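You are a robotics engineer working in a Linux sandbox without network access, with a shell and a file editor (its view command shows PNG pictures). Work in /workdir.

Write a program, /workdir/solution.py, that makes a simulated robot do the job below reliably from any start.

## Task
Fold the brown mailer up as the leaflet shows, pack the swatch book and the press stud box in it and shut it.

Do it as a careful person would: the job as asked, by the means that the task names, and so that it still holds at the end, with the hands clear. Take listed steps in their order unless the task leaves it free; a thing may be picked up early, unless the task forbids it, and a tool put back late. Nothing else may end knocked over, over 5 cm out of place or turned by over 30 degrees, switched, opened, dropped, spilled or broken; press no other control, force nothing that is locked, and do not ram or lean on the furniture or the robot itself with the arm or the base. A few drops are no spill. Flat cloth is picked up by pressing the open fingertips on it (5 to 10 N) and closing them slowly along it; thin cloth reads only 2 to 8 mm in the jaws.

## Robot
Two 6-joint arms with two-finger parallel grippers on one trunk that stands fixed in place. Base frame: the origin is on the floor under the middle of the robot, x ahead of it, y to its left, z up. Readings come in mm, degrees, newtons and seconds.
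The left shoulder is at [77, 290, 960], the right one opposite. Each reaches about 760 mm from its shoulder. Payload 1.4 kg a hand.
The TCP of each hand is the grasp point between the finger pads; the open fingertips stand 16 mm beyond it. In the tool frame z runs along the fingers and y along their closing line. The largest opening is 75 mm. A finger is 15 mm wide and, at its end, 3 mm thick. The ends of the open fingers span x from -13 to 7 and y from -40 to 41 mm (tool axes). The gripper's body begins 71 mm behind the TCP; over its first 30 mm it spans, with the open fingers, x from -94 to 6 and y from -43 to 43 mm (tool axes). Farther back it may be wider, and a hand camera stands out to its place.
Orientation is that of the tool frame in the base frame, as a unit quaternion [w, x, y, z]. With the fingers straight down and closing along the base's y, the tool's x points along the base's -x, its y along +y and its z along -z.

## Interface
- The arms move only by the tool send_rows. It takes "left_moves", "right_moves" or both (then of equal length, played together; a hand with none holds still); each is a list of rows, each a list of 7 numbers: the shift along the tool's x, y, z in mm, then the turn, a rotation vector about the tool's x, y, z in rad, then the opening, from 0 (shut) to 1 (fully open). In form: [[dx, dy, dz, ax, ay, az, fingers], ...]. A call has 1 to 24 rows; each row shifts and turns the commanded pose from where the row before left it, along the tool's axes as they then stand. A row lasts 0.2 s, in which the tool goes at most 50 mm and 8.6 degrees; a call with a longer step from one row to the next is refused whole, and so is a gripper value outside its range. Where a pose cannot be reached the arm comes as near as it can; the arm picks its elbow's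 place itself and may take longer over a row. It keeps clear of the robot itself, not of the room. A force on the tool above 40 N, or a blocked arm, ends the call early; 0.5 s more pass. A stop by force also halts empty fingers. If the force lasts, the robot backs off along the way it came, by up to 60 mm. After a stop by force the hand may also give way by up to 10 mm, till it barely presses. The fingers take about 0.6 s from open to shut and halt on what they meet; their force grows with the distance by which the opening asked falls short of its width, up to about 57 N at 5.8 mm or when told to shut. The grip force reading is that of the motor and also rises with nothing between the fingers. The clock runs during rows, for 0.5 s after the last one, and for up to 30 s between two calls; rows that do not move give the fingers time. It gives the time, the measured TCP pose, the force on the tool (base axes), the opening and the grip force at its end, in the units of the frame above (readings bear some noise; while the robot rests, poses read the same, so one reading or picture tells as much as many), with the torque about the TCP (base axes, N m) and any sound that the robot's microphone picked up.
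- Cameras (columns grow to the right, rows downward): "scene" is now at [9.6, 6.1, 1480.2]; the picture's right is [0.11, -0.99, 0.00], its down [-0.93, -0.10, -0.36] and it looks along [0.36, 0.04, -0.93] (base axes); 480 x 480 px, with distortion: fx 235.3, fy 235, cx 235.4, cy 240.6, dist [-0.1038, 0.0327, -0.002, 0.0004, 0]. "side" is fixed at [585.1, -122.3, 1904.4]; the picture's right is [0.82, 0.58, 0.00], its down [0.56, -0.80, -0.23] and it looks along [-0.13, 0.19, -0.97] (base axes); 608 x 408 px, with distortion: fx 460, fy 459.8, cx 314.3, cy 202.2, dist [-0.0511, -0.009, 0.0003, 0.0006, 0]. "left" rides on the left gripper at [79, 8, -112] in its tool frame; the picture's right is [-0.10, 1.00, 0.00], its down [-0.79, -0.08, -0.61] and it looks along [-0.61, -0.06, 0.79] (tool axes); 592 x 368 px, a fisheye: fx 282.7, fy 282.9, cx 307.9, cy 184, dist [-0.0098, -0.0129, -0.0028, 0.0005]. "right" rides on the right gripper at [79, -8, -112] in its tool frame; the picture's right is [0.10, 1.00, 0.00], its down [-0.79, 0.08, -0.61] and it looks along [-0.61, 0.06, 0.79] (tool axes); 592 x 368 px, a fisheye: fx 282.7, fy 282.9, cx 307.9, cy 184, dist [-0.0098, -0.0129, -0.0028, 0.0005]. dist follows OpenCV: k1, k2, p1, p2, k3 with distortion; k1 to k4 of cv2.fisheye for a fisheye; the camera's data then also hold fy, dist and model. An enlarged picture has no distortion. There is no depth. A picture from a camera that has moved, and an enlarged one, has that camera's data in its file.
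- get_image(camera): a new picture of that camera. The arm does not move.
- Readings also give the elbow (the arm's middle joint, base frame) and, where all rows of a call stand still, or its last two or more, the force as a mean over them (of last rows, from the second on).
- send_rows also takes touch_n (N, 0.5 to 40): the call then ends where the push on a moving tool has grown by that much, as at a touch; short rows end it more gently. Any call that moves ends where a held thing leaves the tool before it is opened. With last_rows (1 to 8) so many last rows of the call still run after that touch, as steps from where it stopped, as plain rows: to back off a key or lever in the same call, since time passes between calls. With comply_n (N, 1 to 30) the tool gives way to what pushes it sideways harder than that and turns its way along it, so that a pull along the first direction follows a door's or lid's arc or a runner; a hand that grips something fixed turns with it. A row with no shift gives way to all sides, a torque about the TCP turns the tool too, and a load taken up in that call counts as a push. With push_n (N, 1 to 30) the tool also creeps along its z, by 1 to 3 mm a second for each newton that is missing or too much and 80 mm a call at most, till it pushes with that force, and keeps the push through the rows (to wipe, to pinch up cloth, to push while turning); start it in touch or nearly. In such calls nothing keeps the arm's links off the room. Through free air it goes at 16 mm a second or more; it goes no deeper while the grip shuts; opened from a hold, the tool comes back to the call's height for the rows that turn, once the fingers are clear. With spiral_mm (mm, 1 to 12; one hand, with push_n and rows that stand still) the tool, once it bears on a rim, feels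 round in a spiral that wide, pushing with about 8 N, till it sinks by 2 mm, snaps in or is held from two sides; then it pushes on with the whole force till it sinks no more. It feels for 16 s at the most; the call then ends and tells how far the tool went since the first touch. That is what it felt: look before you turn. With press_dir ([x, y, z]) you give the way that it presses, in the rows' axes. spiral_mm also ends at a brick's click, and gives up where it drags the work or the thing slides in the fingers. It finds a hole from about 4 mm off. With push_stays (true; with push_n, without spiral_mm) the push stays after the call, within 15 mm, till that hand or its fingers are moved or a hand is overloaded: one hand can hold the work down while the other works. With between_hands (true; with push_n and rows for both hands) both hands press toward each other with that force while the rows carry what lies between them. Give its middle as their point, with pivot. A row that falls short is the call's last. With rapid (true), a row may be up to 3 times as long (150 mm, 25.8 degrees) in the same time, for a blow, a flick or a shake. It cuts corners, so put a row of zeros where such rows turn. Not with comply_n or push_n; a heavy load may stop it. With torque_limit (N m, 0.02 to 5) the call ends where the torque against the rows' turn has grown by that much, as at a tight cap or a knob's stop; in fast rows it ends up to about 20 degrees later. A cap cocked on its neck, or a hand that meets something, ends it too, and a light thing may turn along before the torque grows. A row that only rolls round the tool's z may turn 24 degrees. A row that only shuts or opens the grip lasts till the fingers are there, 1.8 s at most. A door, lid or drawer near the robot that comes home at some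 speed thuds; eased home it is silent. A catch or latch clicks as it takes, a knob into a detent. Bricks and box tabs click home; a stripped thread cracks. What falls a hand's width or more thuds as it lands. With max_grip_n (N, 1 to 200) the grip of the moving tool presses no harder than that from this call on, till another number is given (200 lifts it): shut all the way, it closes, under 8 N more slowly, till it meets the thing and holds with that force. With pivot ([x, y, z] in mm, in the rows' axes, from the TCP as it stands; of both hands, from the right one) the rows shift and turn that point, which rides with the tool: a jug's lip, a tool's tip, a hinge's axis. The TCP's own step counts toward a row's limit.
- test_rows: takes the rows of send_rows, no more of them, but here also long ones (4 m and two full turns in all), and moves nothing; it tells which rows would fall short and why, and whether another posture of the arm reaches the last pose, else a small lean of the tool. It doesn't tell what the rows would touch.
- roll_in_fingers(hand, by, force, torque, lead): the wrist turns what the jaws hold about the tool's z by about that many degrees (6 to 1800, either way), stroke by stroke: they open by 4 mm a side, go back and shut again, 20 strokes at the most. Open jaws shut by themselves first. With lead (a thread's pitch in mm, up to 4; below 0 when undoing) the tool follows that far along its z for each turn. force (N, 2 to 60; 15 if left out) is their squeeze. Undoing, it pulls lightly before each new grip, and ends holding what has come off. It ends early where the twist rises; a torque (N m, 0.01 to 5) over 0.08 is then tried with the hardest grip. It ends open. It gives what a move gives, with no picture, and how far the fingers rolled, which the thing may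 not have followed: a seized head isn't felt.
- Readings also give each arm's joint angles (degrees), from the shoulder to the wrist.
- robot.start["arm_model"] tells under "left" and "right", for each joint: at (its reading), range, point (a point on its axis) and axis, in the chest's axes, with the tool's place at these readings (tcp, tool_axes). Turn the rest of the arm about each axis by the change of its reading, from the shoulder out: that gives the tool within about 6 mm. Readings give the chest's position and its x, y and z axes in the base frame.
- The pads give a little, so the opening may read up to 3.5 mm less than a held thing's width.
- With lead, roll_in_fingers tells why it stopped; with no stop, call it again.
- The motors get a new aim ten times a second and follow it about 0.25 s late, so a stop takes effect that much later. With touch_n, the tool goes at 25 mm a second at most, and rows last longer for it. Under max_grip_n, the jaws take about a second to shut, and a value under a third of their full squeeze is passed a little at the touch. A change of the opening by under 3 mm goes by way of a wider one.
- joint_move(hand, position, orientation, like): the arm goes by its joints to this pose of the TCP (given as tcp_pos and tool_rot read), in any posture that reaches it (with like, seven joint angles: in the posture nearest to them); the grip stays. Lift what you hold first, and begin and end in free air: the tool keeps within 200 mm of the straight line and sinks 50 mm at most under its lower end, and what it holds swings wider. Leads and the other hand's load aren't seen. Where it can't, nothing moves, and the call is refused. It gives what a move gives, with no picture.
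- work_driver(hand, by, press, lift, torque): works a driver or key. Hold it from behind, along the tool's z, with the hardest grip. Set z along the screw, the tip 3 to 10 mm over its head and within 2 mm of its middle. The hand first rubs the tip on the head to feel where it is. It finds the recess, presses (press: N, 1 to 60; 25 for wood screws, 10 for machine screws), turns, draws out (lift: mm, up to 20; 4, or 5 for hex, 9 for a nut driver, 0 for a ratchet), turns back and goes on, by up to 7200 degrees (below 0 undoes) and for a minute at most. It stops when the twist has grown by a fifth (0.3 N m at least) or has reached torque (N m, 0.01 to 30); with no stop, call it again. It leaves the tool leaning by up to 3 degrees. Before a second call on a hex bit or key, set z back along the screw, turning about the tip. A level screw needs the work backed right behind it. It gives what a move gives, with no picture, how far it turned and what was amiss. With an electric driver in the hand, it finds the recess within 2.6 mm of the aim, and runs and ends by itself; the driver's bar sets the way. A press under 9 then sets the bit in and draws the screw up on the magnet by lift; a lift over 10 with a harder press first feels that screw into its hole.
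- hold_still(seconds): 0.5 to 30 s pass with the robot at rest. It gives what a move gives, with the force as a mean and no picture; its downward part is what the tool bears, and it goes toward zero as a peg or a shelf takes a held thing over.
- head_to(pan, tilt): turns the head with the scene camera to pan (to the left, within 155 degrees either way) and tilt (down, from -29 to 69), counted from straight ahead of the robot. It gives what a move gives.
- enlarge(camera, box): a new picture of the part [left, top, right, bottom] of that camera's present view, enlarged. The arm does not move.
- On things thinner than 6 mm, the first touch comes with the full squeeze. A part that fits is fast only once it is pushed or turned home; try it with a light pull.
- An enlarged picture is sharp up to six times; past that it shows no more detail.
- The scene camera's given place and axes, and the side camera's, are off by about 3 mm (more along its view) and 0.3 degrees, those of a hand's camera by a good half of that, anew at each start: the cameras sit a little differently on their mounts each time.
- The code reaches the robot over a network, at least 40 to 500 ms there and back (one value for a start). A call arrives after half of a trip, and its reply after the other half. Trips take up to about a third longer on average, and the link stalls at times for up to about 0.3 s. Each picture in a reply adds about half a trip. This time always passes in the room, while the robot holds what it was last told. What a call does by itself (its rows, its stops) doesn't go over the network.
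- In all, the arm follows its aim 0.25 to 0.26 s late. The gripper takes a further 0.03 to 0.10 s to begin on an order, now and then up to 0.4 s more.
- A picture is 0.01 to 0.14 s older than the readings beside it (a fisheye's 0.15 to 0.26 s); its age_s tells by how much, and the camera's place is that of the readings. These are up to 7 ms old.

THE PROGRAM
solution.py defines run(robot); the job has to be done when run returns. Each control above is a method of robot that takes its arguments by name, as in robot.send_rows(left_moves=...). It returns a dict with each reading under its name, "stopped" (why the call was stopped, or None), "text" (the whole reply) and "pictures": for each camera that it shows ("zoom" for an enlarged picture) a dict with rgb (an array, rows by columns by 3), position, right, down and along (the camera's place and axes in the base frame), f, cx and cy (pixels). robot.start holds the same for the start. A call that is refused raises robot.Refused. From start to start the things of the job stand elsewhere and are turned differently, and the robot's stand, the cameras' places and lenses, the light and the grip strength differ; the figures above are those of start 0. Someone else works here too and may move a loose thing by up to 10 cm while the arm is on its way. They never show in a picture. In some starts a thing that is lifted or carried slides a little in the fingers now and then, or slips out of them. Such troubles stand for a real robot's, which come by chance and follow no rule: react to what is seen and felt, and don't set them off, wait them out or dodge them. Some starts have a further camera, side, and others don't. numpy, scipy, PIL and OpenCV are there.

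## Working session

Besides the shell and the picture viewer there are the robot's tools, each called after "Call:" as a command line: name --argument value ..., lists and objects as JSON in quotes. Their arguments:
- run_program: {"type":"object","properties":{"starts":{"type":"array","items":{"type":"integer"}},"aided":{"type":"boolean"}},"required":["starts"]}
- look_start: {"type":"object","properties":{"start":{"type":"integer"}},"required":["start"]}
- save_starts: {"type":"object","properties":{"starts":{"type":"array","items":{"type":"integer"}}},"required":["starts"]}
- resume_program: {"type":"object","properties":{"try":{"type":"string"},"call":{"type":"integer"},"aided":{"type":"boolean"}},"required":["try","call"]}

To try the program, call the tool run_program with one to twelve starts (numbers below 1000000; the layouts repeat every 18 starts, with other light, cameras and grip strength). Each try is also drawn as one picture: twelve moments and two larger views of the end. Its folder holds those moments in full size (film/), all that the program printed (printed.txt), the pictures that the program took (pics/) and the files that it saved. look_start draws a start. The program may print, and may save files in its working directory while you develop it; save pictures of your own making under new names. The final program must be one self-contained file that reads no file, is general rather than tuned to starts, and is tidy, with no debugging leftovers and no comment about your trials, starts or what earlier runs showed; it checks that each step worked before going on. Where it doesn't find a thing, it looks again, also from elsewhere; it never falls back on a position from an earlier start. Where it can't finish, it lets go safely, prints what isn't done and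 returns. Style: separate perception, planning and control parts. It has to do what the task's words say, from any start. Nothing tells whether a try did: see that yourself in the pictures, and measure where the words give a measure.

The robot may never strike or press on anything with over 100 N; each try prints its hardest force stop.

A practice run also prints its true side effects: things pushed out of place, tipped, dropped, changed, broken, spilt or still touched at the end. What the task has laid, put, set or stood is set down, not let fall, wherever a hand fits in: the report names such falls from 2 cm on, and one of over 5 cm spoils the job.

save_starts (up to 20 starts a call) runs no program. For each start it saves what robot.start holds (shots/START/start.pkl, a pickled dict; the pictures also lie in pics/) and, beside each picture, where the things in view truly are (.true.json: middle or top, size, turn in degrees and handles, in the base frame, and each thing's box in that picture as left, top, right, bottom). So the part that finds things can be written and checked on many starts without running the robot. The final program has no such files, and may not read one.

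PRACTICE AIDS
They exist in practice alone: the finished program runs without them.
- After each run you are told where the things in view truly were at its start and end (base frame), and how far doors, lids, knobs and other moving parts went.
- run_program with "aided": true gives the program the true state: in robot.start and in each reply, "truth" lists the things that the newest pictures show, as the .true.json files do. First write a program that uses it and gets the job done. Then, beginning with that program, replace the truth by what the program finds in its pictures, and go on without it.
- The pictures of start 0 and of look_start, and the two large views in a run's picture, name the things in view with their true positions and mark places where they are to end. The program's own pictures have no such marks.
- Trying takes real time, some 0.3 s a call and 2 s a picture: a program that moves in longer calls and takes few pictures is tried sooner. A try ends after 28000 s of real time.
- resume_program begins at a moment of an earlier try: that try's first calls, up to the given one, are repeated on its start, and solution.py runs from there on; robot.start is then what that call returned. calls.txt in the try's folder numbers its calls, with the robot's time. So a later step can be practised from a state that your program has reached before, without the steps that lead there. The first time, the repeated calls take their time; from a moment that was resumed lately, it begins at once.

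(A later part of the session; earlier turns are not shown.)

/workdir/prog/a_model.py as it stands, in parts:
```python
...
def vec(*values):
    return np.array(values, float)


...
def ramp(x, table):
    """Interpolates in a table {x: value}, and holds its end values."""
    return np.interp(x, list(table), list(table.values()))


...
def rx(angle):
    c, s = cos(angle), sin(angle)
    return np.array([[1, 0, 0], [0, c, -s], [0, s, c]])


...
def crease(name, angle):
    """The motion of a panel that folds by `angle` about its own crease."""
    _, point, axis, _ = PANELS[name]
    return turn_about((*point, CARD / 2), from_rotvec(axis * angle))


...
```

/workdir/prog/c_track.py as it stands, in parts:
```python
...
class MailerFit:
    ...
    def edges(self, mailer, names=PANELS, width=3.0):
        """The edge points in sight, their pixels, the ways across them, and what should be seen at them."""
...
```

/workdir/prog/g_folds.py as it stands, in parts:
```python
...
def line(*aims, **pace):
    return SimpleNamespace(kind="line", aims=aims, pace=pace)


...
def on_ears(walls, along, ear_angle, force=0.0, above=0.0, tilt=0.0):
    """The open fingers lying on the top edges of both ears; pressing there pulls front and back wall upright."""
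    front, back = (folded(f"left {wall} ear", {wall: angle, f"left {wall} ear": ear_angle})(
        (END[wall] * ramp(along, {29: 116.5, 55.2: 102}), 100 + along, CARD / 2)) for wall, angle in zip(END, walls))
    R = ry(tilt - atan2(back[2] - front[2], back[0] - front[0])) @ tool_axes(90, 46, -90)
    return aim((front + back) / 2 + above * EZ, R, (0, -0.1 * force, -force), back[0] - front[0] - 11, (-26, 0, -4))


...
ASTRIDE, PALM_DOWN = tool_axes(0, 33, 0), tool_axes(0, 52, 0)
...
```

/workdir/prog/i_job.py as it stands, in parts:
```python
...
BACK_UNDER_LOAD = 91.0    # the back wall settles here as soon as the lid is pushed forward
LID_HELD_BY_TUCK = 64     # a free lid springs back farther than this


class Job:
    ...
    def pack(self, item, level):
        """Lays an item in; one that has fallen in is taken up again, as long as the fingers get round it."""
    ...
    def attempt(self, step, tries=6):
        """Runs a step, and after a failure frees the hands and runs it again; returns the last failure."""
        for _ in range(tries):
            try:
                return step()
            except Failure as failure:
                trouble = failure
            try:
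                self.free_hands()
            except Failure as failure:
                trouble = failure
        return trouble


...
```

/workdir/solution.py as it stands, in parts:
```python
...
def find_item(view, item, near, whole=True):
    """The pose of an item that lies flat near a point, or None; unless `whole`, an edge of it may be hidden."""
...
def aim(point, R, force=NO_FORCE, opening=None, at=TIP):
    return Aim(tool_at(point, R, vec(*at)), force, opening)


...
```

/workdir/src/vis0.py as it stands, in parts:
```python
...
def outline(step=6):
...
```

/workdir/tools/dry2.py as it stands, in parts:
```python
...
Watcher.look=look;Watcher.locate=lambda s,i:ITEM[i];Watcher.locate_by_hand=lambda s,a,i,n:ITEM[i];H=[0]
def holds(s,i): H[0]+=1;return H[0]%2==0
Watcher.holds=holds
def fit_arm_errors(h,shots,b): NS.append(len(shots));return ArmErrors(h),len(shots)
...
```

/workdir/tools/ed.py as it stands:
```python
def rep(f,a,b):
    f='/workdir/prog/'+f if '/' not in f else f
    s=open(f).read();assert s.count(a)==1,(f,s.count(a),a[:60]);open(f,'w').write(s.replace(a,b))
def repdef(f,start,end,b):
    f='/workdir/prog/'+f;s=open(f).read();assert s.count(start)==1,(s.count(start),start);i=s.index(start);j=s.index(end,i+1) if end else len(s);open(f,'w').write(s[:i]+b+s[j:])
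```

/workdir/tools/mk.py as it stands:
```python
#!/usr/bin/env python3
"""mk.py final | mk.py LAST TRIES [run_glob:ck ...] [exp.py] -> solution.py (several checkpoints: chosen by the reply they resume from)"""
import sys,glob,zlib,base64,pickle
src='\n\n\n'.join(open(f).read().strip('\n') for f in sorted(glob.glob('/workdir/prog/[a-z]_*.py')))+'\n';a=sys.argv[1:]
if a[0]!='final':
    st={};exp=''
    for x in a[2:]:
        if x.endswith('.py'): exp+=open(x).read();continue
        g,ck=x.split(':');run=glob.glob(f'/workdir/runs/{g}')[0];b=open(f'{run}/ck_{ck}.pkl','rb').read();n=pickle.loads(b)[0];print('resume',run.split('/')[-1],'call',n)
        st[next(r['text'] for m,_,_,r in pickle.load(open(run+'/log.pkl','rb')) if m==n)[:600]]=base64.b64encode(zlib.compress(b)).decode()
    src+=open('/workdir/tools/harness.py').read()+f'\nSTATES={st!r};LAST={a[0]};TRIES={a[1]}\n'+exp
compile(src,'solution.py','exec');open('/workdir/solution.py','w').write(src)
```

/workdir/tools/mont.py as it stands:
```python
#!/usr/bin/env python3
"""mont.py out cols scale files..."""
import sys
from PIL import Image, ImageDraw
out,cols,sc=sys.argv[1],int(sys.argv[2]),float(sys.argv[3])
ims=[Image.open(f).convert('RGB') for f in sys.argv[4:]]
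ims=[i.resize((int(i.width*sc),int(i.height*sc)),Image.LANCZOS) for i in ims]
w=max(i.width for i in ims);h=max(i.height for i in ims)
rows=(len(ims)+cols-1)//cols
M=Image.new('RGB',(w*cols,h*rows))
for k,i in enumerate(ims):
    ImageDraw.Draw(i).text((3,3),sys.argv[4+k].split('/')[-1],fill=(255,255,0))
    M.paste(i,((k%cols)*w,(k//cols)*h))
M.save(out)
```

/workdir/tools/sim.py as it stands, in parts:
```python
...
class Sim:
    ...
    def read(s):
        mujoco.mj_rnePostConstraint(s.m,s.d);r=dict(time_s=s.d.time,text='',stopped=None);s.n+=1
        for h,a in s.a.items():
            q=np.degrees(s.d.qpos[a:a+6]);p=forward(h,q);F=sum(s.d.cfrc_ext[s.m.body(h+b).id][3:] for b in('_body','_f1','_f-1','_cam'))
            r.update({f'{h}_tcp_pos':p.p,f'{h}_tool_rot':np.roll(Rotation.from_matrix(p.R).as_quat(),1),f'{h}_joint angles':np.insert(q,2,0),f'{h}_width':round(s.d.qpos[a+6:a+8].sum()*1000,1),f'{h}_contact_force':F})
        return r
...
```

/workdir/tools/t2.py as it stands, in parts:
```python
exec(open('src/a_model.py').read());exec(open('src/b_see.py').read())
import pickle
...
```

```bash
cd /workdir; cut -c1-170 runs/075_start91/out.txt | head -40; grep "take_inside 2\|lay_down 2" runs/075_start91/det.txt | cut -c1-120; python3 tools/mont.py pics/m.png 4 0.5 runs/075_start91/pk_*holds*
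```

```text
[292] 402,7,-0 [-1.  1.  1.] 0.96
[293] holds None (array([ -5., 409.,   8.]), 0.0, 0)
[295] loc swatc [395. 418.  -0.] [-4.  2. -0.]
[297] hand swatc [396. 419. 180.] [-3.  3. -0.]
  # 304 heard: thud
!! FAIL 305 the left hand is empty
[317] 402,7,-0 [-1.  1. -0.] 0.96
[318] holds [-5.8 17.5 14.8] (array([-6., 16., 11.]), -90.0, 0)
[332] holds [-0.5 -0.6 14.8] (array([ 1., -1., 11.]), -91.0, 0)
== CK 7 pack the swatch book call 332 t 713.6
[334] 400,6,-1 [-1.  1.  0.] 0.96
[335] holds None (array([ 160., -338.,    9.]), -120.0, 0)
[337] loc press [ 556. -333.   60.] [1. 1. 0.]
[340] hand press [ 558. -331.   60.] [3. 3. 0.]
!! FAIL 349 the right hand is empty
[361] 400,6,-1 [-1.  1.  0.] 0.86
[362] holds [ -7.1 -60.3  45. ] (array([-11., -69.,  54.]), 89.0, 39)
[376] holds [ -4.6 -33.   32.5] (array([ -2., -35.,  29.]), 83.0, 0)
!! FAIL 376 the press stud box does not lie in the middle of the mailer
[388] 400,6,-1 [-1.  1.  0.] 0.97
[389] holds [ -4.7 -33.   32.5] (array([ -2., -35.,  29.]), 83.0, 0)
[403] holds [-2.4 -0.8 32.5] (array([ 1., -2., 29.]), 86.0, 0)
== CK 8 pack the press stud bo call 403 t 834.3
321 l take_inside 2 line tip [ 2. 15. 15.] err [ 7. -3.  6.] F [-0.6 -0.9 -1.9] w 71.4 0.0
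325 l lay_down 2 line tip [ 3. -1. 12.] err [ 1. -1.  3.] F [ 0.4  1.1 -6.6] w 50.2 26.6
365 r take_inside 2 line tip [ -5. -41.  29.] err [-2. -1.  3.] F [ 0.4 -0.4  0.3] w 72.2 0.1
369 r lay_down 2 line tip [ 2. -0. 28.] err [-3. -0.  2.] F [ 0.5  0.9 -3. ] w 54.1 26.6
392 r take_inside 2 line tip [ -4. -33.  29.] err [-1. -0.  3.] F [-0.3 -0.2 -1.5] w 72.2 0.1
396 r lay_down 2 line tip [ 2.  1. 30.] err [-3.  1.  4.] F [ 0.7 -0.1 -5.9] w 53.3 26.9
```

View /workdir/pics/m.png

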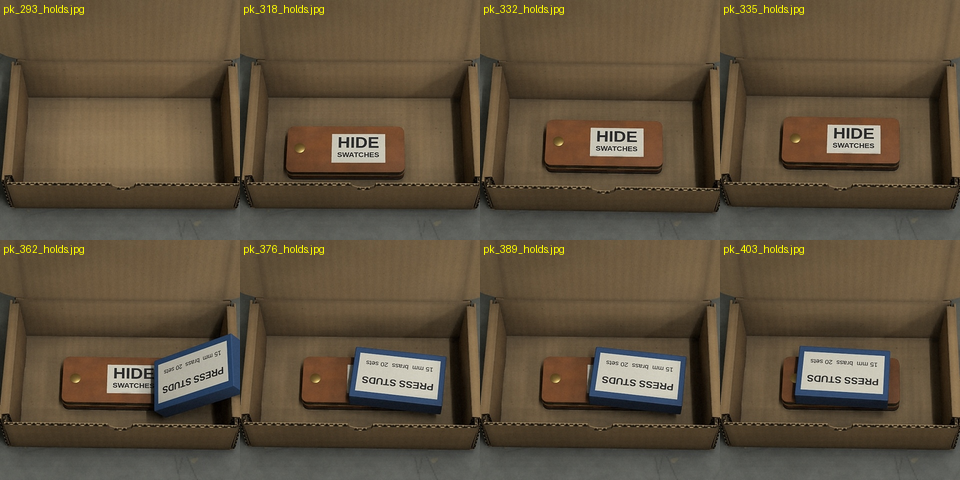

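```bash
cd /workdir; cat > /tmp/e.py <<'EOF'
exec(open('/workdir/tools/ed.py').read())
s=open('/workdir/prog/i_job.py').read()
s=s.replace("except Failure as failure:","except SETBACKS as failure:").replace("# a free lid springs back farther than this\n","# a free lid springs back farther than this\nSETBACKS = (Failure, ValueError, IndexError, cv2.error)    # a fit may also break down on an unusable picture\n")
open('/workdir/prog/i_job.py','w').write(s)
EOF
python3 /tmp/e.py; python3 tools/mk.py final
python3 - <<'EOF'
import ast,re,builtins
s=open('/workdir/solution.py').read();t=ast.parse(s)
names=[n.name for n in ast.walk(t) if isinstance(n,(ast.FunctionDef,ast.ClassDef))]+[x.id for n in t.body if isinstance(n,ast.Assign) for g in n.targets for x in ast.walk(g) if isinstance(x,ast.Name)]
print('unused',[n for n in names if len(re.findall(r'\b'+n+r'\b',s))<2])
defd=set(names)|{n.id for n in ast.walk(t) if isinstance(n,ast.Name) and isinstance(n.ctx,ast.Store)}|{a.arg for a in ast.walk(t) if isinstance(a,ast.arg)}|set(dir(builtins))
print('undefined',{n.id for n in ast.walk(t) if isinstance(n,ast.Name)}-defd)
print('long',[i+1 for i,l in enumerate(s.split('\n')) if len(l)>120],len(s.split('\n')))
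EOF
grep -n "print(\|open(\|truth\|pickle\|imwrite" solution.py; grep -n "#" solution.py | grep -v "=====" | cut -c1-150; diff bak/final_064.py solution.py | grep -c "^>" ; diff bak/prog_064/c_track.py prog/c_track.py; sed -n '/^def reach_lid/,$p;/^def on_lid/,/^def roll_off/p' prog/g_folds.py | head -70
```

```text
unused ['run', '__matmul__', '__call__', '__getitem__']
undefined {'refusal', 'cv2', 'ConvexHull', 'failure', 'least_squares', 'SimpleNamespace', 'np', 're', 'Rotation'}
long [363, 657, 1361, 1390] 2295
2292:            print(f"Stopped because {trouble}. Not done: {'; '.join(name for name, _ in steps[done:])}.")
2294:    print("The mailer is folded, packed and shut.")
22:# Models: geometry, the arms and the mailer
126:# ---- arms -------------------------------------------------------------------
131:REACH = 500.0    # from shoulder to wrist, with the elbow still a little bent
135:SERVO_GIVE = np.degrees(1 / vec(80, 80, 80, 10, 10, 10))   # degrees per N m, seen in the readings
136:LINK_GIVE = vec(0.05, 0.05, 0.07, 0.65, 0.6, 0.5)          # degrees per N m, not seen in them
243:# ---- mailer -----------------------------------------------------------------
396:# ---- goods and surroundings -------------------------------------------------
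437:# Perception
956:# Planning
988:# ---- laying the work out ----------------------------------------------------
1115:# ---- strokes ----------------------------------------------------------------
1116:# Each function below yields the strokes of one hand for one piece of the job.
1117:# They are written for the left hand, in the mailer's frame; the right hand
1118:# plays their mirror image.  Card springs back, so every fold is overbent.
1437:PACKING = ry(-14) @ tool_axes(-90)    # the wrist leans away from the upright lid
1609:# Control
1612:JOINT_LAG = vec(0.2, 0.75, 0.35, 0.35, 0.35, 0.35)    # degrees by which friction holds a joint back
1844:BACK_UNDER_LOAD = 91.0    # the back wall settles here as soon as the lid is pushed forward
1845:LID_HELD_BY_TUCK = 64     # a free lid springs back farther than this
1846:SETBACKS = (Failure, ValueError, IndexError, cv2.error)    # a fit may also break down on an unusable picture
1910:    # ---- getting ready ------------------------------------------------------
1971:    # ---- handling the items -------------------------------------------------
2071:    # ---- the walls ----------------------------------------------------------
2207:    # ---- the lid ------------------------------------------------------------
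140
91c91
<         """The best angle of one crease: its own panels' edges name two, and all the edges decide between them."""
---
>         """The best angle of one crease: its own panels' edges name a few, and all the edges decide between them."""
96,98c96,99
<         best = scores.argmax()
<         rival = np.where(np.abs(angles - angles[best]) > 40, scores, -np.inf).argmax() if high - low > 85 else best
<         return states[max({best, rival}, key=lambda i: self.evidence(states[i]) - change[i])]
---
>         apart = np.abs(angles - angles[scores.argmax()])
>         stretches = (apart == 0, (apart > 40) & (high - low > 85), (apart > 15) & (np.abs(angles - mailer[name]) < 7))
>         named = [np.where(stretch, scores, -np.inf).argmax() for stretch in stretches if stretch.any()]
>         return states[max(named, key=lambda i: self.evidence(states[i]) - change[i])]
def on_lid(angles, slope, force=NO_FORCE, rolled=1.0, offset=0.0):
    point = folded("lid", angles | {"lid": slope - angles["back"]})((194, -20, 0)) + offset * (1 - rolled)
    opening = STRADDLE + 12 * rolled ** 3
    return aim(point, lid_axes(32 - 40 * rolled), force, opening, (7, opening / 2 + 1, 16))


def roll_off_tuck(angles, offset):
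def reach_lid(angles):
    near = on_lid(angles, angles["back"] + angles["lid"] - 6)
    yield swing(Aim(near.pose.shifted(60 * EZ), opening=near.opening))
    yield line(near)


def press_lid(angles):
    yield line(on_lid(angles, 183, -7 * EZ), speed=5)
    yield wait(10)
    yield lift(70)
```

```bash
cd /workdir; grep -n "minimize" solution.py; for n in 363 657 1361 1390; do sed -n "$((n-1)),$((n+1))p" solution.py; echo --; done
```

```text
12:from scipy.optimize import least_squares, minimize
        if parent == name or other == PANELS[name][0]:
            joined = [cv2.pointPolygonTest(outline.astype(np.float32), tuple(p[:2]), False) > 0 for p in points + normals]
            creases[joined] = other if parent == name else name
--

    Three cues are used: steps in brightness, brown card against the grey table, and the flutes that show in cut edges."""

--
    yield line(on_ears(walls, along, 74, 4), speed=3, rest=1)
    yield line(*[on_ears(walls + (90 - walls) * u, along, 74 + 8 * u, 4 + 7 * u) for u in np.linspace(0, 1, 8)[1:]], rest=3)

--
        turn = crease("left outer", angle)
        return aim(turn((25, 153, -gap)), rx(-ramp(angle, {45: 50, 90: 15})) @ PALM_DOWN, turn.R @ EZ * force, 52, (2, 26, 14))

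--
```

```bash
cd /workdir; cat > /tmp/e.py <<'EOF'
exec(open('/workdir/tools/ed.py').read())
rep('a_model.py','import least_squares, minimize','import least_squares')
rep('a_model.py','cv2.pointPolygonTest(outline.astype(np.float32), tuple','cv2.pointPolygonTest(np.float32(outline), tuple')
rep('c_track.py','Three cues are used: steps in brightness, brown card against the grey table, and the flutes that show in cut edges.','The cues are steps in brightness, brown card against the grey table, and the flutes that show in cut edges.')
rep('g_folds.py','''    yield line(*[on_ears(walls + (90 - walls) * u, along, 74 + 8 * u, 4 + 7 * u) for u in np.linspace(0, 1, 8)[1:]], rest=3)''','''    shares = np.linspace(0, 1, 8)[1:]
    yield line(*[on_ears(walls + (90 - walls) * u, along, 74 + 8 * u, 4 + 7 * u) for u in shares], rest=3)''')
rep('g_folds.py','''        turn = crease("left outer", angle)
        return aim(turn((25, 153, -gap)), rx(-ramp(angle, {45: 50, 90: 15})) @ PALM_DOWN, turn.R''','''        turn, R = crease("left outer", angle), rx(-ramp(angle, {45: 50, 90: 15})) @ PALM_DOWN
        return aim(turn((25, 153, -gap)), R, turn.R''')
s=open('/workdir/tools/dry2.py').read()
s=s.replace("def holds(s,i): H[0]+=1;return H[0]%2==0\nWatcher.holds=holds","def holds(s,i,l): H[0]+=1;return vec(0,0,14) if H[0]%2==0 else None\nWatcher.locate_inside=holds");open('/workdir/tools/dry2.py','w').write(s)
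EOF
python3 /tmp/e.py; python3 tools/mk.py final; python3 -c "
import runpy;m=runpy.run_path('solution.py');print(m['run'])"; timeout 500 python3 tools/dry2.py 2 2>&1 | tail -5 | cut -c1-200; cp solution.py bak/final_076.py; cp -r prog bak/prog_076; md5sum solution.py
```

```text
<function run at 0x7fbb6741c4a0>
  File "/workdir/tools/dry2.py", line 28, in look
    elif cases and s.rig.clicks: k=list(r)[0];s.expect(cases[-1]|{k:90}) if s.mailer[k]>15 and s.mailer[k.split()[0]+' front ear']==90 else 0
                                                                                               ~~~~~~~~^^^^^^^^^^^^^^^^^^^^^^^^^^^
  File "prog", line 381, in __getitem__
KeyError: 'back front ear'
c9de3f3c640c3c465ca9a77fcdf17c88  solution.py
```

Call:
run_program --starts '[126,128,129,131,133,134,135,136,138,140,141,142]' --aided false

```text
start 126: the program ran to its end; ended at 1028 s after 425 calls; force stops 0; side effects: none; picture: runs/076_start126/film.png
truly, at the start (base frame, mm): brown mailer middle [440.0, -5.0, 741.0], turned -108.0 degrees; swatch book middle [331.0, 342.0, 748.0], turned 61.0 degrees; brown mailer inside top [444.0, -6.0, 743.0], turned -108.0 degrees; press stud box middle [516.0, -269.0, 749.0], turned 105.0 degrees; brown mailer left front ear middle [395.0, 142.0, 741.0], turned to -0.0 degrees (shut 90.0, open 0.0); brown mailer left wall top middle [492.0, 155.0, 741.0], turned to 0.0 degrees (shut 90.0, open 0.0); brown mailer left outer wall middle [481.0, 123.0, 741.0], turned to -0.0 degrees (shut 90.0, open 0.0); brown mailer left inner wall middle [502.0, 187.0, 741.0], turned to 0.0 degrees (shut 90.0, open 0.0); brown mailer front wall middle [355.0, 22.0, 741.0], turned to 0.0 degrees (shut 90.0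, open 0.0); brown mailer left back ear middle [563.0, 88.0, 741.0], turned to 0.0 degrees (shut 90.0, open 0.0); brown mailer right inner wall middle [379.0, -196.0, 741.0], turned to 0.0 degrees (shut 90.0, open 0.0); brown mailer back wall middle [526.0, -32.0, 741.0], turned to -0.0 degrees (shut 90.0, open 0.0); brown mailer right front ear middle [318.0, -98.0, 741.0], turned to -0.0 degrees (shut 90.0, open 0.0); brown mailer right wall top middle [389.0, -165.0, 741.0], turned to 0.0 degrees (shut 90.0, open 0.0); brown mailer right outer wall middle [400.0, -132.0, 741.0], turned to -0.0 degrees (shut 90.0, open 0.0); brown mailer left lid wing middle [645.0, 50.0, 741.0], turned to 0.0 degrees (shut 90.0, open 0.0)
truly, at the end (base frame, mm): brown mailer middle [399.0, 0.0, 741.0], turned -91.0 degrees; swatch book middle [403.0, -6.0, 751.0], turned -90.0 degrees; brown mailer inside top [403.0, 0.0, 743.0], turned -91.0 degrees; press stud box middle [401.0, 1.0, 769.0], turned 90.0 degrees; brown mailer left front ear middle [365.0, 100.0, 773.0], turned to 89.5 degrees (shut 90.0, open 0.0); brown mailer left wall top middle [401.0, 100.0, 802.0], turned to 92.8 degrees (shut 90.0, open 0.0); brown mailer right front ear middle [362.0, -100.0, 773.0], turned to 89.5 degrees (shut 90.0, open 0.0); brown mailer right wall top middle [398.0, -101.0, 802.0], turned to 92.7 degrees (shut 90.0, open 0.0); brown mailer left outer wall middle [401.0, 103.0, 772.0], turned to 89.6 degrees (shut 90.0, open 0.0); brown mailer right outer wall middle [398.0, -104.0, 772.0], turned to 89.6 degrees (shut 90.0, open 0.0); brown mailer left inner wall middle [401.0, 96.0, 772.0], turned to 86.6 degrees (shut 90.0, open 0.0); brown mailer right inner wall middle [398.0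, -97.0, 772.0], turned to 86.7 degrees (shut 90.0, open 0.0); brown mailer left lid wing middle [401.0, 89.0, 778.0], turned to 95.9 degrees (shut 90.0, open 0.0); brown mailer right lid wing middle [398.0, -89.0, 778.0], turned to 98.2 degrees (shut 90.0, open 0.0)
truly, parts that move: brown mailer left front ear turns from 90 (shut) to 0 (open) degrees: -0 at the start, -10.1 to 143.2 on the way, 89.5 at the end; brown mailer left wall top turns from 90 (shut) to 0 (open) degrees: 0 at the start, -0.8 to 98.3 on the way, 92.8 at the end; brown mailer left outer wall turns from 90 (shut) to 0 (open) degrees: -0 at the start, -0 to 90.4 on the way, 89.6 at the end; brown mailer left inner wall turns from 90 (shut) to 0 (open) degrees: 0 at the start, 0 to 110.2 on the way, 86.6 at the end; brown mailer front wall turns from 90 (shut) to 0 (open) degrees: 0 at the start, 0 to 139.7 on the way, 84.9 at the end; brown mailer left back ear turns from 90 (shut) to 0 (open) degrees: 0 at the start, -4.4 to 142.5 on the way, 89.5 at the end; brown mailer right inner wall turns from 90 (shut) to 0 (open) degrees: 0 at the start, 0 to 108.6 on the way, 86.7 at the end; brown mailer back wall turns from 90 (shut) to 0 (open) degrees: -0 at the start, -0 to 91.2 on the way, 91.2 at the end
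The mailer is folded, packed and shut.

start 128: the program ran to its end; ended at 968 s after 414 calls; force stops 0; side effects: none; picture: runs/076_start128/film.png
truly, at the start (base frame, mm): brown mailer middle [415.0, 211.0, 741.0], turned -69.0 degrees; swatch book middle [391.0, 497.0, 748.0], turned 119.0 degrees; brown mailer inside top [418.0, 213.0, 743.0], turned -69.0 degrees; press stud box middle [476.0, -161.0, 749.0], turned 99.0 degrees; brown mailer left front ear middle [287.0, 297.0, 741.0], turned to -0.0 degrees (shut 90.0, open 0.0); brown mailer left wall top middle [354.0, 368.0, 741.0], turned to 0.0 degrees (shut 90.0, open 0.0); brown mailer left inner wall middle [342.0, 399.0, 741.0], turned to 0.0 degrees (shut 90.0, open 0.0); brown mailer left outer wall middle [366.0, 336.0, 741.0], turned to -0.0 degrees (shut 90.0, open 0.0); brown mailer left back ear middle [452.0, 361.0, 741.0], turned to 0.0 degrees (shut 90.0, open 0.0); brown mailer front wall middle [331.0, 179.0, 741.0], turned to 0.0 degrees (shut 90.0, open 0.0); brown mailer back wall middle [498.0, 244.0, 741.0], turned to -0.0 degrees (shut 90.0, open 0.0); brown mailer left lid wing middle [540.0, 382.0, 741.0], turned to 0.0 degrees (shut 90.0, open 0.0); brown mailer lid middle [580.0, 275.0, 741.0], turned to -0.0 degrees (shut 90.0, open 0.0); brown mailer right front ear middle [378.0, 62.0, 741.0], turned to -0.0 degrees (shut 90.0, open 0.0); brown mailer right outer wall middle [463.0, 86.0, 741.0], turned to -0.0 degrees (shut 90.0, open 0.0); brown mailer right back ear middle [542.0, 125.0, 741.0], turned to 0.0 degrees (shut 90.0, open 0.0)
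truly, at the end (base frame, mm): brown mailer middle [393.0, 2.0, 741.0], turned -88.0 degrees; swatch book middle [396.0, -1.0, 751.0], turned -89.0 degrees; brown mailer inside top [397.0, 2.0, 743.0], turned -88.0 degrees; press stud box middle [397.0, 4.0, 769.0], turned 91.0 degrees; brown mailer left wall top middle [390.0, 102.0, 802.0], turned to 93.1 degrees (shut 90.0, open 0.0); brown mailer left front ear middle [355.0, 101.0, 773.0], turned to 89.5 degrees (shut 90.0, open 0.0); brown mailer right front ear middle [361.0, -99.0, 773.0], turned to 89.5 degrees (shut 90.0, open 0.0); brown mailer right wall top middle [396.0, -98.0, 802.0], turned to 92.9 degrees (shut 90.0, open 0.0); brown mailer left outer wall middle [390.0, 105.0, 772.0], turned to 89.5 degrees (shut 90.0, open 0.0); brown mailer left inner wall middle [390.0, 98.0, 772.0], turned to 86.2 degrees (shut 90.0, open 0.0); brown mailer right outer wall middle [396.0, -102.0, 772.0], turned to 89.5 degrees (shut 90.0, open 0.0); brown mailer left lid wing middle [395.0, 91.0, 778.0], turned to 97.9 degrees (shut 90.0, open 0.0); brown mailer right inner wall middle [396.0, -94.0, 772.0], turned to 86.4 degrees (shut 90.0, open 0.0)
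truly, parts that move: brown mailer left front ear turns from 90 (shut) to 0 (open) degrees: -0 at the start, -14.8 to 146 on the way, 89.5 at the end; brown mailer left wall top turns from 90 (shut) to 0 (open) degrees: 0 at the start, -0.8 to 98.3 on the way, 93.1 at the end; brown mailer left inner wall turns from 90 (shut) to 0 (open) degrees: 0 at the start, 0 to 110.1 on the way, 86.2 at the end; brown mailer left outer wall turns from 90 (shut) to 0 (open) degrees: -0 at the start, -0 to 90.4 on the way, 89.5 at the end; brown mailer left back ear turns from 90 (shut) to 0 (open) degrees: 0 at the start, -3.9 to 140.8 on the way, 89.5 at the end; brown mailer front wall turns from 90 (shut) to 0 (open) degrees: 0 at the start, 0 to 141.9 on the way, 85.2 at the end; brown mailer back wall turns from 90 (shut) to 0 (open) degrees: -0 at the start, -0 to 87.5 on the way, 87.5 at the end; brown mailer left lid wing turns from 90 (shut) to 0 (open) degrees: 0 at the start, -4.3 to 164.1 on the way, 97.9 at the end
The mailer is folded, packed and shut.

start 129: the program ran to its end; ended at 1007 s after 418 calls; force stops 0; side effects: none; picture: runs/076_start129/film.png
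truly, at the start (base frame, mm): brown mailer middle [408.0, -2.0, 741.0], turned -106.0 degrees; swatch book middle [296.0, 306.0, 748.0], turned -159.0 degrees; brown mailer inside top [412.0, -3.0, 743.0], turned -106.0 degrees; press stud box middle [456.0, -359.0, 749.0], turned -36.0 degrees; brown mailer left front ear middle [357.0, 143.0, 741.0], turned to -0.0 degrees (shut 90.0, open 0.0); brown mailer front wall middle [322.0, 22.0, 741.0], turned to 0.0 degrees (shut 90.0, open 0.0); brown mailer left outer wall middle [444.0, 127.0, 741.0], turned to -0.0 degrees (shut 90.0, open 0.0); brown mailer right front ear middle [289.0, -100.0, 741.0], turned to -0.0 degrees (shut 90.0, open 0.0); brown mailer left wall top middle [453.0, 160.0, 741.0], turned to 0.0 degrees (shut 90.0, open 0.0); brown mailer right wall top middle [363.0, -164.0, 741.0], turned to 0.0 degrees (shut 90.0, open 0.0); brown mailer right inner wall middle [354.0, -196.0, 741.0], turned to 0.0 degrees (shut 90.0, open 0.0); brown mailer right outer wall middle [372.0, -131.0, 741.0], turned to -0.0 degrees (shut 90.0, open 0.0); brown mailer left inner wall middle [462.0, 192.0, 741.0], turned to 0.0 degrees (shut 90.0, open 0.0); brown mailer right back ear middle [459.0, -147.0, 741.0], turned to 0.0 degrees (shut 90.0, open 0.0); brown mailer left back ear middle [527.0, 96.0, 741.0], turned to 0.0 degrees (shut 90.0, open 0.0); brown mailer back wall middle [494.0, -26.0, 741.0], turned to -0.0 degrees (shut 90.0, open 0.0)
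truly, at the end (base frame, mm): brown mailer middle [395.0, -7.0, 741.0], turned -92.0 degrees; swatch book middle [399.0, -7.0, 751.0], turned -91.0 degrees; brown mailer inside top [399.0, -7.0, 743.0], turned -92.0 degrees; press stud box middle [397.0, -6.0, 769.0], turned -92.0 degrees; brown mailer right wall top middle [392.0, -107.0, 802.0], turned to 93.4 degrees (shut 90.0, open 0.0); brown mailer right front ear middle [357.0, -106.0, 772.0], turned to 89.5 degrees (shut 90.0, open 0.0); brown mailer right outer wall middle [392.0, -111.0, 772.0], turned to 89.6 degrees (shut 90.0, open 0.0); brown mailer right inner wall middle [392.0, -103.0, 772.0], turned to 85.9 degrees (shut 90.0, open 0.0); brown mailer left front ear middle [363.0, 94.0, 772.0], turned to 89.5 degrees (shut 90.0, open 0.0); brown mailer left wall top middle [398.0, 93.0, 802.0], turned to 93.1 degrees (shut 90.0, open 0.0); brown mailer right lid wing middle [392.0, -96.0, 778.0], turned to 97.8 degrees (shut 90.0, open 0.0); brown mailer right back ear middle [424.0, -108.0, 770.0], turned to 89.5 degrees (shut 90.0, open 0.0); brown mailer left outer wall middle [398.0, 96.0, 772.0], turned to 89.6 degrees (shut 90.0, open 0.0)
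truly, parts that move: brown mailer left front ear turns from 90 (shut) to 0 (open) degrees: -0 at the start, -10.5 to 145.1 on the way, 89.5 at the end; brown mailer front wall turns from 90 (shut) to 0 (open) degrees: 0 at the start, 0 to 139.9 on the way, 86 at the end; brown mailer left outer wall turns from 90 (shut) to 0 (open) degrees: -0 at the start, -0 to 90.4 on the way, 89.6 at the end; brown mailer right front ear turns from 90 (shut) to 0 (open) degrees: -0 at the start, -12.1 to 165.7 on the way, 89.5 at the end; brown mailer left wall top turns from 90 (shut) to 0 (open) degrees: 0 at the start, -0.8 to 98.1 on the way, 93.1 at the end; brown mailer right wall top turns from 90 (shut) to 0 (open) degrees: 0 at the start, 0 to 98.7 on the way, 93.4 at the end; brown mailer right inner wall turns from 90 (shut) to 0 (open) degrees: 0 at the start, 0 to 108.3 on the way, 85.9 at the end; brown mailer right outer wall turns from 90 (shut) to 0 (open) degrees: -0 at the start, -1.8 to 90.4 on the way, 89.6 at the end
The mailer is folded, packed and shut.

start 131: the program ran to its end; ended at 1079 s after 487 calls; force stops 0; side effects: none; picture: runs/076_start131/film.png
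truly, at the start (base frame, mm): brown mailer middle [456.0, 117.0, 741.0], turned -97.0 degrees; swatch book middle [532.0, 516.0, 748.0], turned 62.0 degrees; brown mailer inside top [460.0, 117.0, 743.0], turned -97.0 degrees; press stud box middle [630.0, -116.0, 749.0], turned 72.0 degrees; brown mailer left front ear middle [383.0, 253.0, 741.0], turned to -0.0 degrees (shut 90.0, open 0.0); brown mailer left outer wall middle [471.0, 251.0, 741.0], turned to -0.0 degrees (shut 90.0, open 0.0); brown mailer left wall top middle [475.0, 284.0, 741.0], turned to 0.0 degrees (shut 90.0, open 0.0); brown mailer left inner wall middle [479.0, 317.0, 741.0], turned to 0.0 degrees (shut 90.0, open 0.0); brown mailer front wall middle [367.0, 128.0, 741.0], turned to -0.0 degrees (shut 90.0, open 0.0); brown mailer left back ear middle [558.0, 233.0, 741.0], turned to 0.0 degrees (shut 90.0, open 0.0); brown mailer back wall middle [545.0, 107.0, 741.0], turned to -0.0 degrees (shut 90.0, open 0.0); brown mailer right front ear middle [354.0, 2.0, 741.0], turned to -0.0 degrees (shut 90.0, open 0.0); brown mailer left lid wing middle [646.0, 211.0, 741.0], turned to 0.0 degrees (shut 90.0, open 0.0); brown mailer right outer wall middle [441.0, -16.0, 741.0], turned to -0.0 degrees (shut 90.0, open 0.0); brown mailer lid middle [632.0, 97.0, 741.0], turned to -0.0 degrees (shut 90.0, open 0.0); brown mailer right wall top middle [437.0, -49.0, 741.0], turned to 0.0 degrees (shut 90.0, open 0.0)
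truly, at the end (base frame, mm): brown mailer middle [413.0, 6.0, 741.0], turned -92.0 degrees; swatch book middle [417.0, 3.0, 751.0], turned 88.0 degrees; brown mailer inside top [417.0, 6.0, 743.0], turned -92.0 degrees; press stud box middle [415.0, 9.0, 769.0], turned 88.0 degrees; brown mailer left front ear middle [381.0, 107.0, 773.0], turned to 89.5 degrees (shut 90.0, open 0.0); brown mailer right front ear middle [375.0, -93.0, 773.0], turned to 89.5 degrees (shut 90.0, open 0.0); brown mailer left wall top middle [416.0, 106.0, 802.0], turned to 93.1 degrees (shut 90.0, open 0.0); brown mailer right wall top middle [410.0, -94.0, 802.0], turned to 92.7 degrees (shut 90.0, open 0.0); brown mailer left outer wall middle [416.0, 110.0, 772.0], turned to 89.5 degrees (shut 90.0, open 0.0); brown mailer right outer wall middle [410.0, -97.0, 772.0], turned to 89.5 degrees (shut 90.0, open 0.0)
truly, parts that move: brown mailer left front ear turns from 90 (shut) to 0 (open) degrees: -0 at the start, -11.1 to 142.9 on the way, 89.5 at the end; brown mailer left outer wall turns from 90 (shut) to 0 (open) degrees: -0 at the start, -0 to 90.4 on the way, 89.5 at the end; brown mailer left wall top turns from 90 (shut) to 0 (open) degrees: 0 at the start, -0.8 to 97.6 on the way, 93.1 at the end; brown mailer left inner wall turns from 90 (shut) to 0 (open) degrees: 0 at the start, 0 to 108.7 on the way, 86.1 at the end; brown mailer front wall turns from 90 (shut) to 0 (open) degrees: -0 at the start, -0.1 to 140.1 on the way, 84.9 at the end; brown mailer left back ear turns from 90 (shut) to 0 (open) degrees: 0 at the start, -4.9 to 142.9 on the way, 89.5 at the end; brown mailer back wall turns from 90 (shut) to 0 (open) degrees: -0 at the start, -0 to 89.4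 on the way, 89.4 at the end; brown mailer right front ear turns from 90 (shut) to 0 (open) degrees: -0 at the start, -12.6 to 167.4 on the way, 89.5 at the end
The mailer is folded, packed and shut.

start 133: the program ran to its end; ended at 1065 s after 451 calls; force stops 0; side effects: none; picture: runs/076_start133/film.png
truly, at the start (base frame, mm): brown mailer middle [479.0, -136.0, 741.0], turned -58.0 degrees; swatch book middle [429.0, 239.0, 748.0], turned 146.0 degrees; brown mailer inside top [482.0, -134.0, 743.0], turned -58.0 degrees; press stud box middle [459.0, -430.0, 749.0], turned -15.0 degrees; brown mailer front wall middle [403.0, -184.0, 741.0], turned to 0.0 degrees (shut 90.0, open 0.0); brown mailer left front ear middle [337.0, -77.0, 741.0], turned to -0.0 degrees (shut 90.0, open 0.0); brown mailer right front ear middle [472.0, -290.0, 741.0], turned to -0.0 degrees (shut 90.0, open 0.0); brown mailer left outer wall middle [407.0, -23.0, 741.0], turned to -0.0 degrees (shut 90.0, open 0.0); brown mailer right outer wall middle [550.0, -250.0, 741.0], turned to -0.0 degrees (shut 90.0, open 0.0); brown mailer left wall top middle [389.0, 6.0, 741.0], turned to 0.0 degrees (shut 90.0, open 0.0); brown mailer right wall top middle [569.0, -278.0, 741.0], turned to 0.0 degrees (shut 90.0, open 0.0); brown mailer left inner wall middle [371.0, 34.0, 741.0], turned to 0.0 degrees (shut 90.0, open 0.0); brown mailer back wall middle [555.0, -88.0, 741.0], turned to -0.0 degrees (shut 90.0, open 0.0); brown mailer right inner wall middle [586.0, -306.0, 741.0], turned to 0.0 degrees (shut 90.0, open 0.0); brown mailer left back ear middle [486.0, 17.0, 741.0], turned to 0.0 degrees (shut 90.0, open 0.0); brown mailer right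 back ear middle [621.0, -196.0, 741.0], turned to 0.0 degrees (shut 90.0, open 0.0)
truly, at the end (base frame, mm): brown mailer middle [401.0, -64.0, 741.0], turned -92.0 degrees; swatch book middle [406.0, -66.0, 751.0], turned 89.0 degrees; brown mailer inside top [405.0, -64.0, 743.0], turned -92.0 degrees; press stud box middle [400.0, -66.0, 769.0], turned -91.0 degrees; brown mailer right front ear middle [363.0, -163.0, 773.0], turned to 89.5 degrees (shut 90.0, open 0.0); brown mailer right wall top middle [399.0, -164.0, 802.0], turned to 90.6 degrees (shut 90.0, open 0.0); brown mailer right outer wall middle [399.0, -167.0, 772.0], turned to 89.5 degrees (shut 90.0, open 0.0); brown mailer right inner wall middle [399.0, -160.0, 772.0], turned to 88.8 degrees (shut 90.0, open 0.0); brown mailer right lid wing middle [402.0, -152.0, 778.0], turned to 99.5 degrees (shut 90.0, open 0.0); brown mailer right back ear middle [432.0, -165.0, 771.0], turned to 89.5 degrees (shut 90.0, open 0.0)
truly, parts that move: brown mailer front wall turns from 90 (shut) to 0 (open) degrees: 0 at the start, 0 to 141.1 on the way, 84.9 at the end; brown mailer left front ear turns from 90 (shut) to 0 (open) degrees: -0 at the start, -13.1 to 142.3 on the way, 89.5 at the end; brown mailer right front ear turns from 90 (shut) to 0 (open) degrees: -0 at the start, -14.7 to 167.1 on the way, 89.5 at the end; brown mailer left outer wall turns from 90 (shut) to 0 (open) degrees: -0 at the start, -0 to 90.4 on the way, 89.5 at the end; brown mailer right outer wall turns from 90 (shut) to 0 (open) degrees: -0 at the start, -1.8 to 90.4 on the way, 89.5 at the end; brown mailer left wall top turns from 90 (shut) to 0 (open) degrees: 0 at the start, -0.8 to 93.2 on the way, 92 at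 the end; brown mailer right wall top turns from 90 (shut) to 0 (open) degrees: 0 at the start, 0 to 91.9 on the way, 90.6 at the end; brown mailer left inner wall turns from 90 (shut) to 0 (open) degrees: 0 at the start, 0 to 109.1 on the way, 87.3 at the end
The mailer is folded, packed and shut.

start 134: the program ran to its end; ended at 938 s after 407 calls; force stops 0; side effects: none; picture: runs/076_start134/film.png
truly, at the start (base frame, mm): brown mailer middle [332.0, 136.0, 741.0], turned -100.0 degrees; swatch book middle [357.0, 505.0, 748.0], turned -29.0 degrees; brown mailer inside top [336.0, 135.0, 743.0], turned -100.0 degrees; press stud box middle [373.0, -166.0, 749.0], turned -59.0 degrees; brown mailer right outer wall middle [310.0, 4.0, 741.0], turned to -0.0 degrees (shut 90.0, open 0.0); brown mailer right wall top middle [304.0, -30.0, 741.0], turned to 0.0 degrees (shut 90.0, open 0.0); brown mailer right front ear middle [224.0, 26.0, 741.0], turned to -0.0 degrees (shut 90.0, open 0.0); brown mailer right inner wall middle [299.0, -63.0, 741.0], turned to 0.0 degrees (shut 90.0, open 0.0); brown mailer right back ear middle [398.0, -3.0, 741.0], turned to 0.0 degrees (shut 90.0, open 0.0); brown mailer front wall middle [244.0, 151.0, 741.0], turned to 0.0 degrees (shut 90.0, open 0.0); brown mailer back wall middle [421.0, 121.0, 741.0], turned to -0.0 degrees (shut 90.0, open 0.0); brown mailer left front ear middle [266.0, 275.0, 741.0], turned to -0.0 degrees (shut 90.0, open 0.0); brown mailer left outer wall middle [354.0, 268.0, 741.0], turned to -0.0 degrees (shut 90.0, open 0.0); brown mailer left wall top middle [360.0, 301.0, 741.0], turned to 0.0 degrees (shut 90.0, open 0.0); brown mailer right lid wing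 middle [489.0, -7.0, 741.0], turned to 0.0 degrees (shut 90.0, open 0.0); brown mailer left inner wall middle [366.0, 334.0, 741.0], turned to 0.0 degrees (shut 90.0, open 0.0)
truly, at the end (base frame, mm): brown mailer middle [396.0, 12.0, 741.0], turned -90.0 degrees; swatch book middle [398.0, 13.0, 751.0], turned -88.0 degrees; press stud box middle [396.0, 13.0, 769.0], turned -89.0 degrees; brown mailer left front ear middle [360.0, 112.0, 772.0], turned to 89.5 degrees (shut 90.0, open 0.0); brown mailer left wall top middle [395.0, 112.0, 802.0], turned to 92.9 degrees (shut 90.0, open 0.0); brown mailer right front ear middle [362.0, -88.0, 772.0], turned to 89.5 degrees (shut 90.0, open 0.0); brown mailer left outer wall middle [395.0, 116.0, 772.0], turned to 89.5 degrees (shut 90.0, open 0.0); brown mailer right wall top middle [397.0, -88.0, 802.0], turned to 92.7 degrees (shut 90.0, open 0.0); brown mailer left inner wall middle [395.0, 108.0, 772.0], turned to 86.4 degrees (shut 90.0, open 0.0); brown mailer left lid wing middle [398.0, 101.0, 778.0], turned to 98.4 degrees (shut 90.0, open 0.0); brown mailer right outer wall middle [397.0, -92.0, 772.0], turned to 89.5 degrees (shut 90.0, open 0.0); mailer leaflet middle [620.0, 546.0, 873.0], turned -96.0 degrees; brown mailer right inner wall middle [397.0, -84.0, 772.0], turned to 86.6 degrees (shut 90.0, open 0.0)
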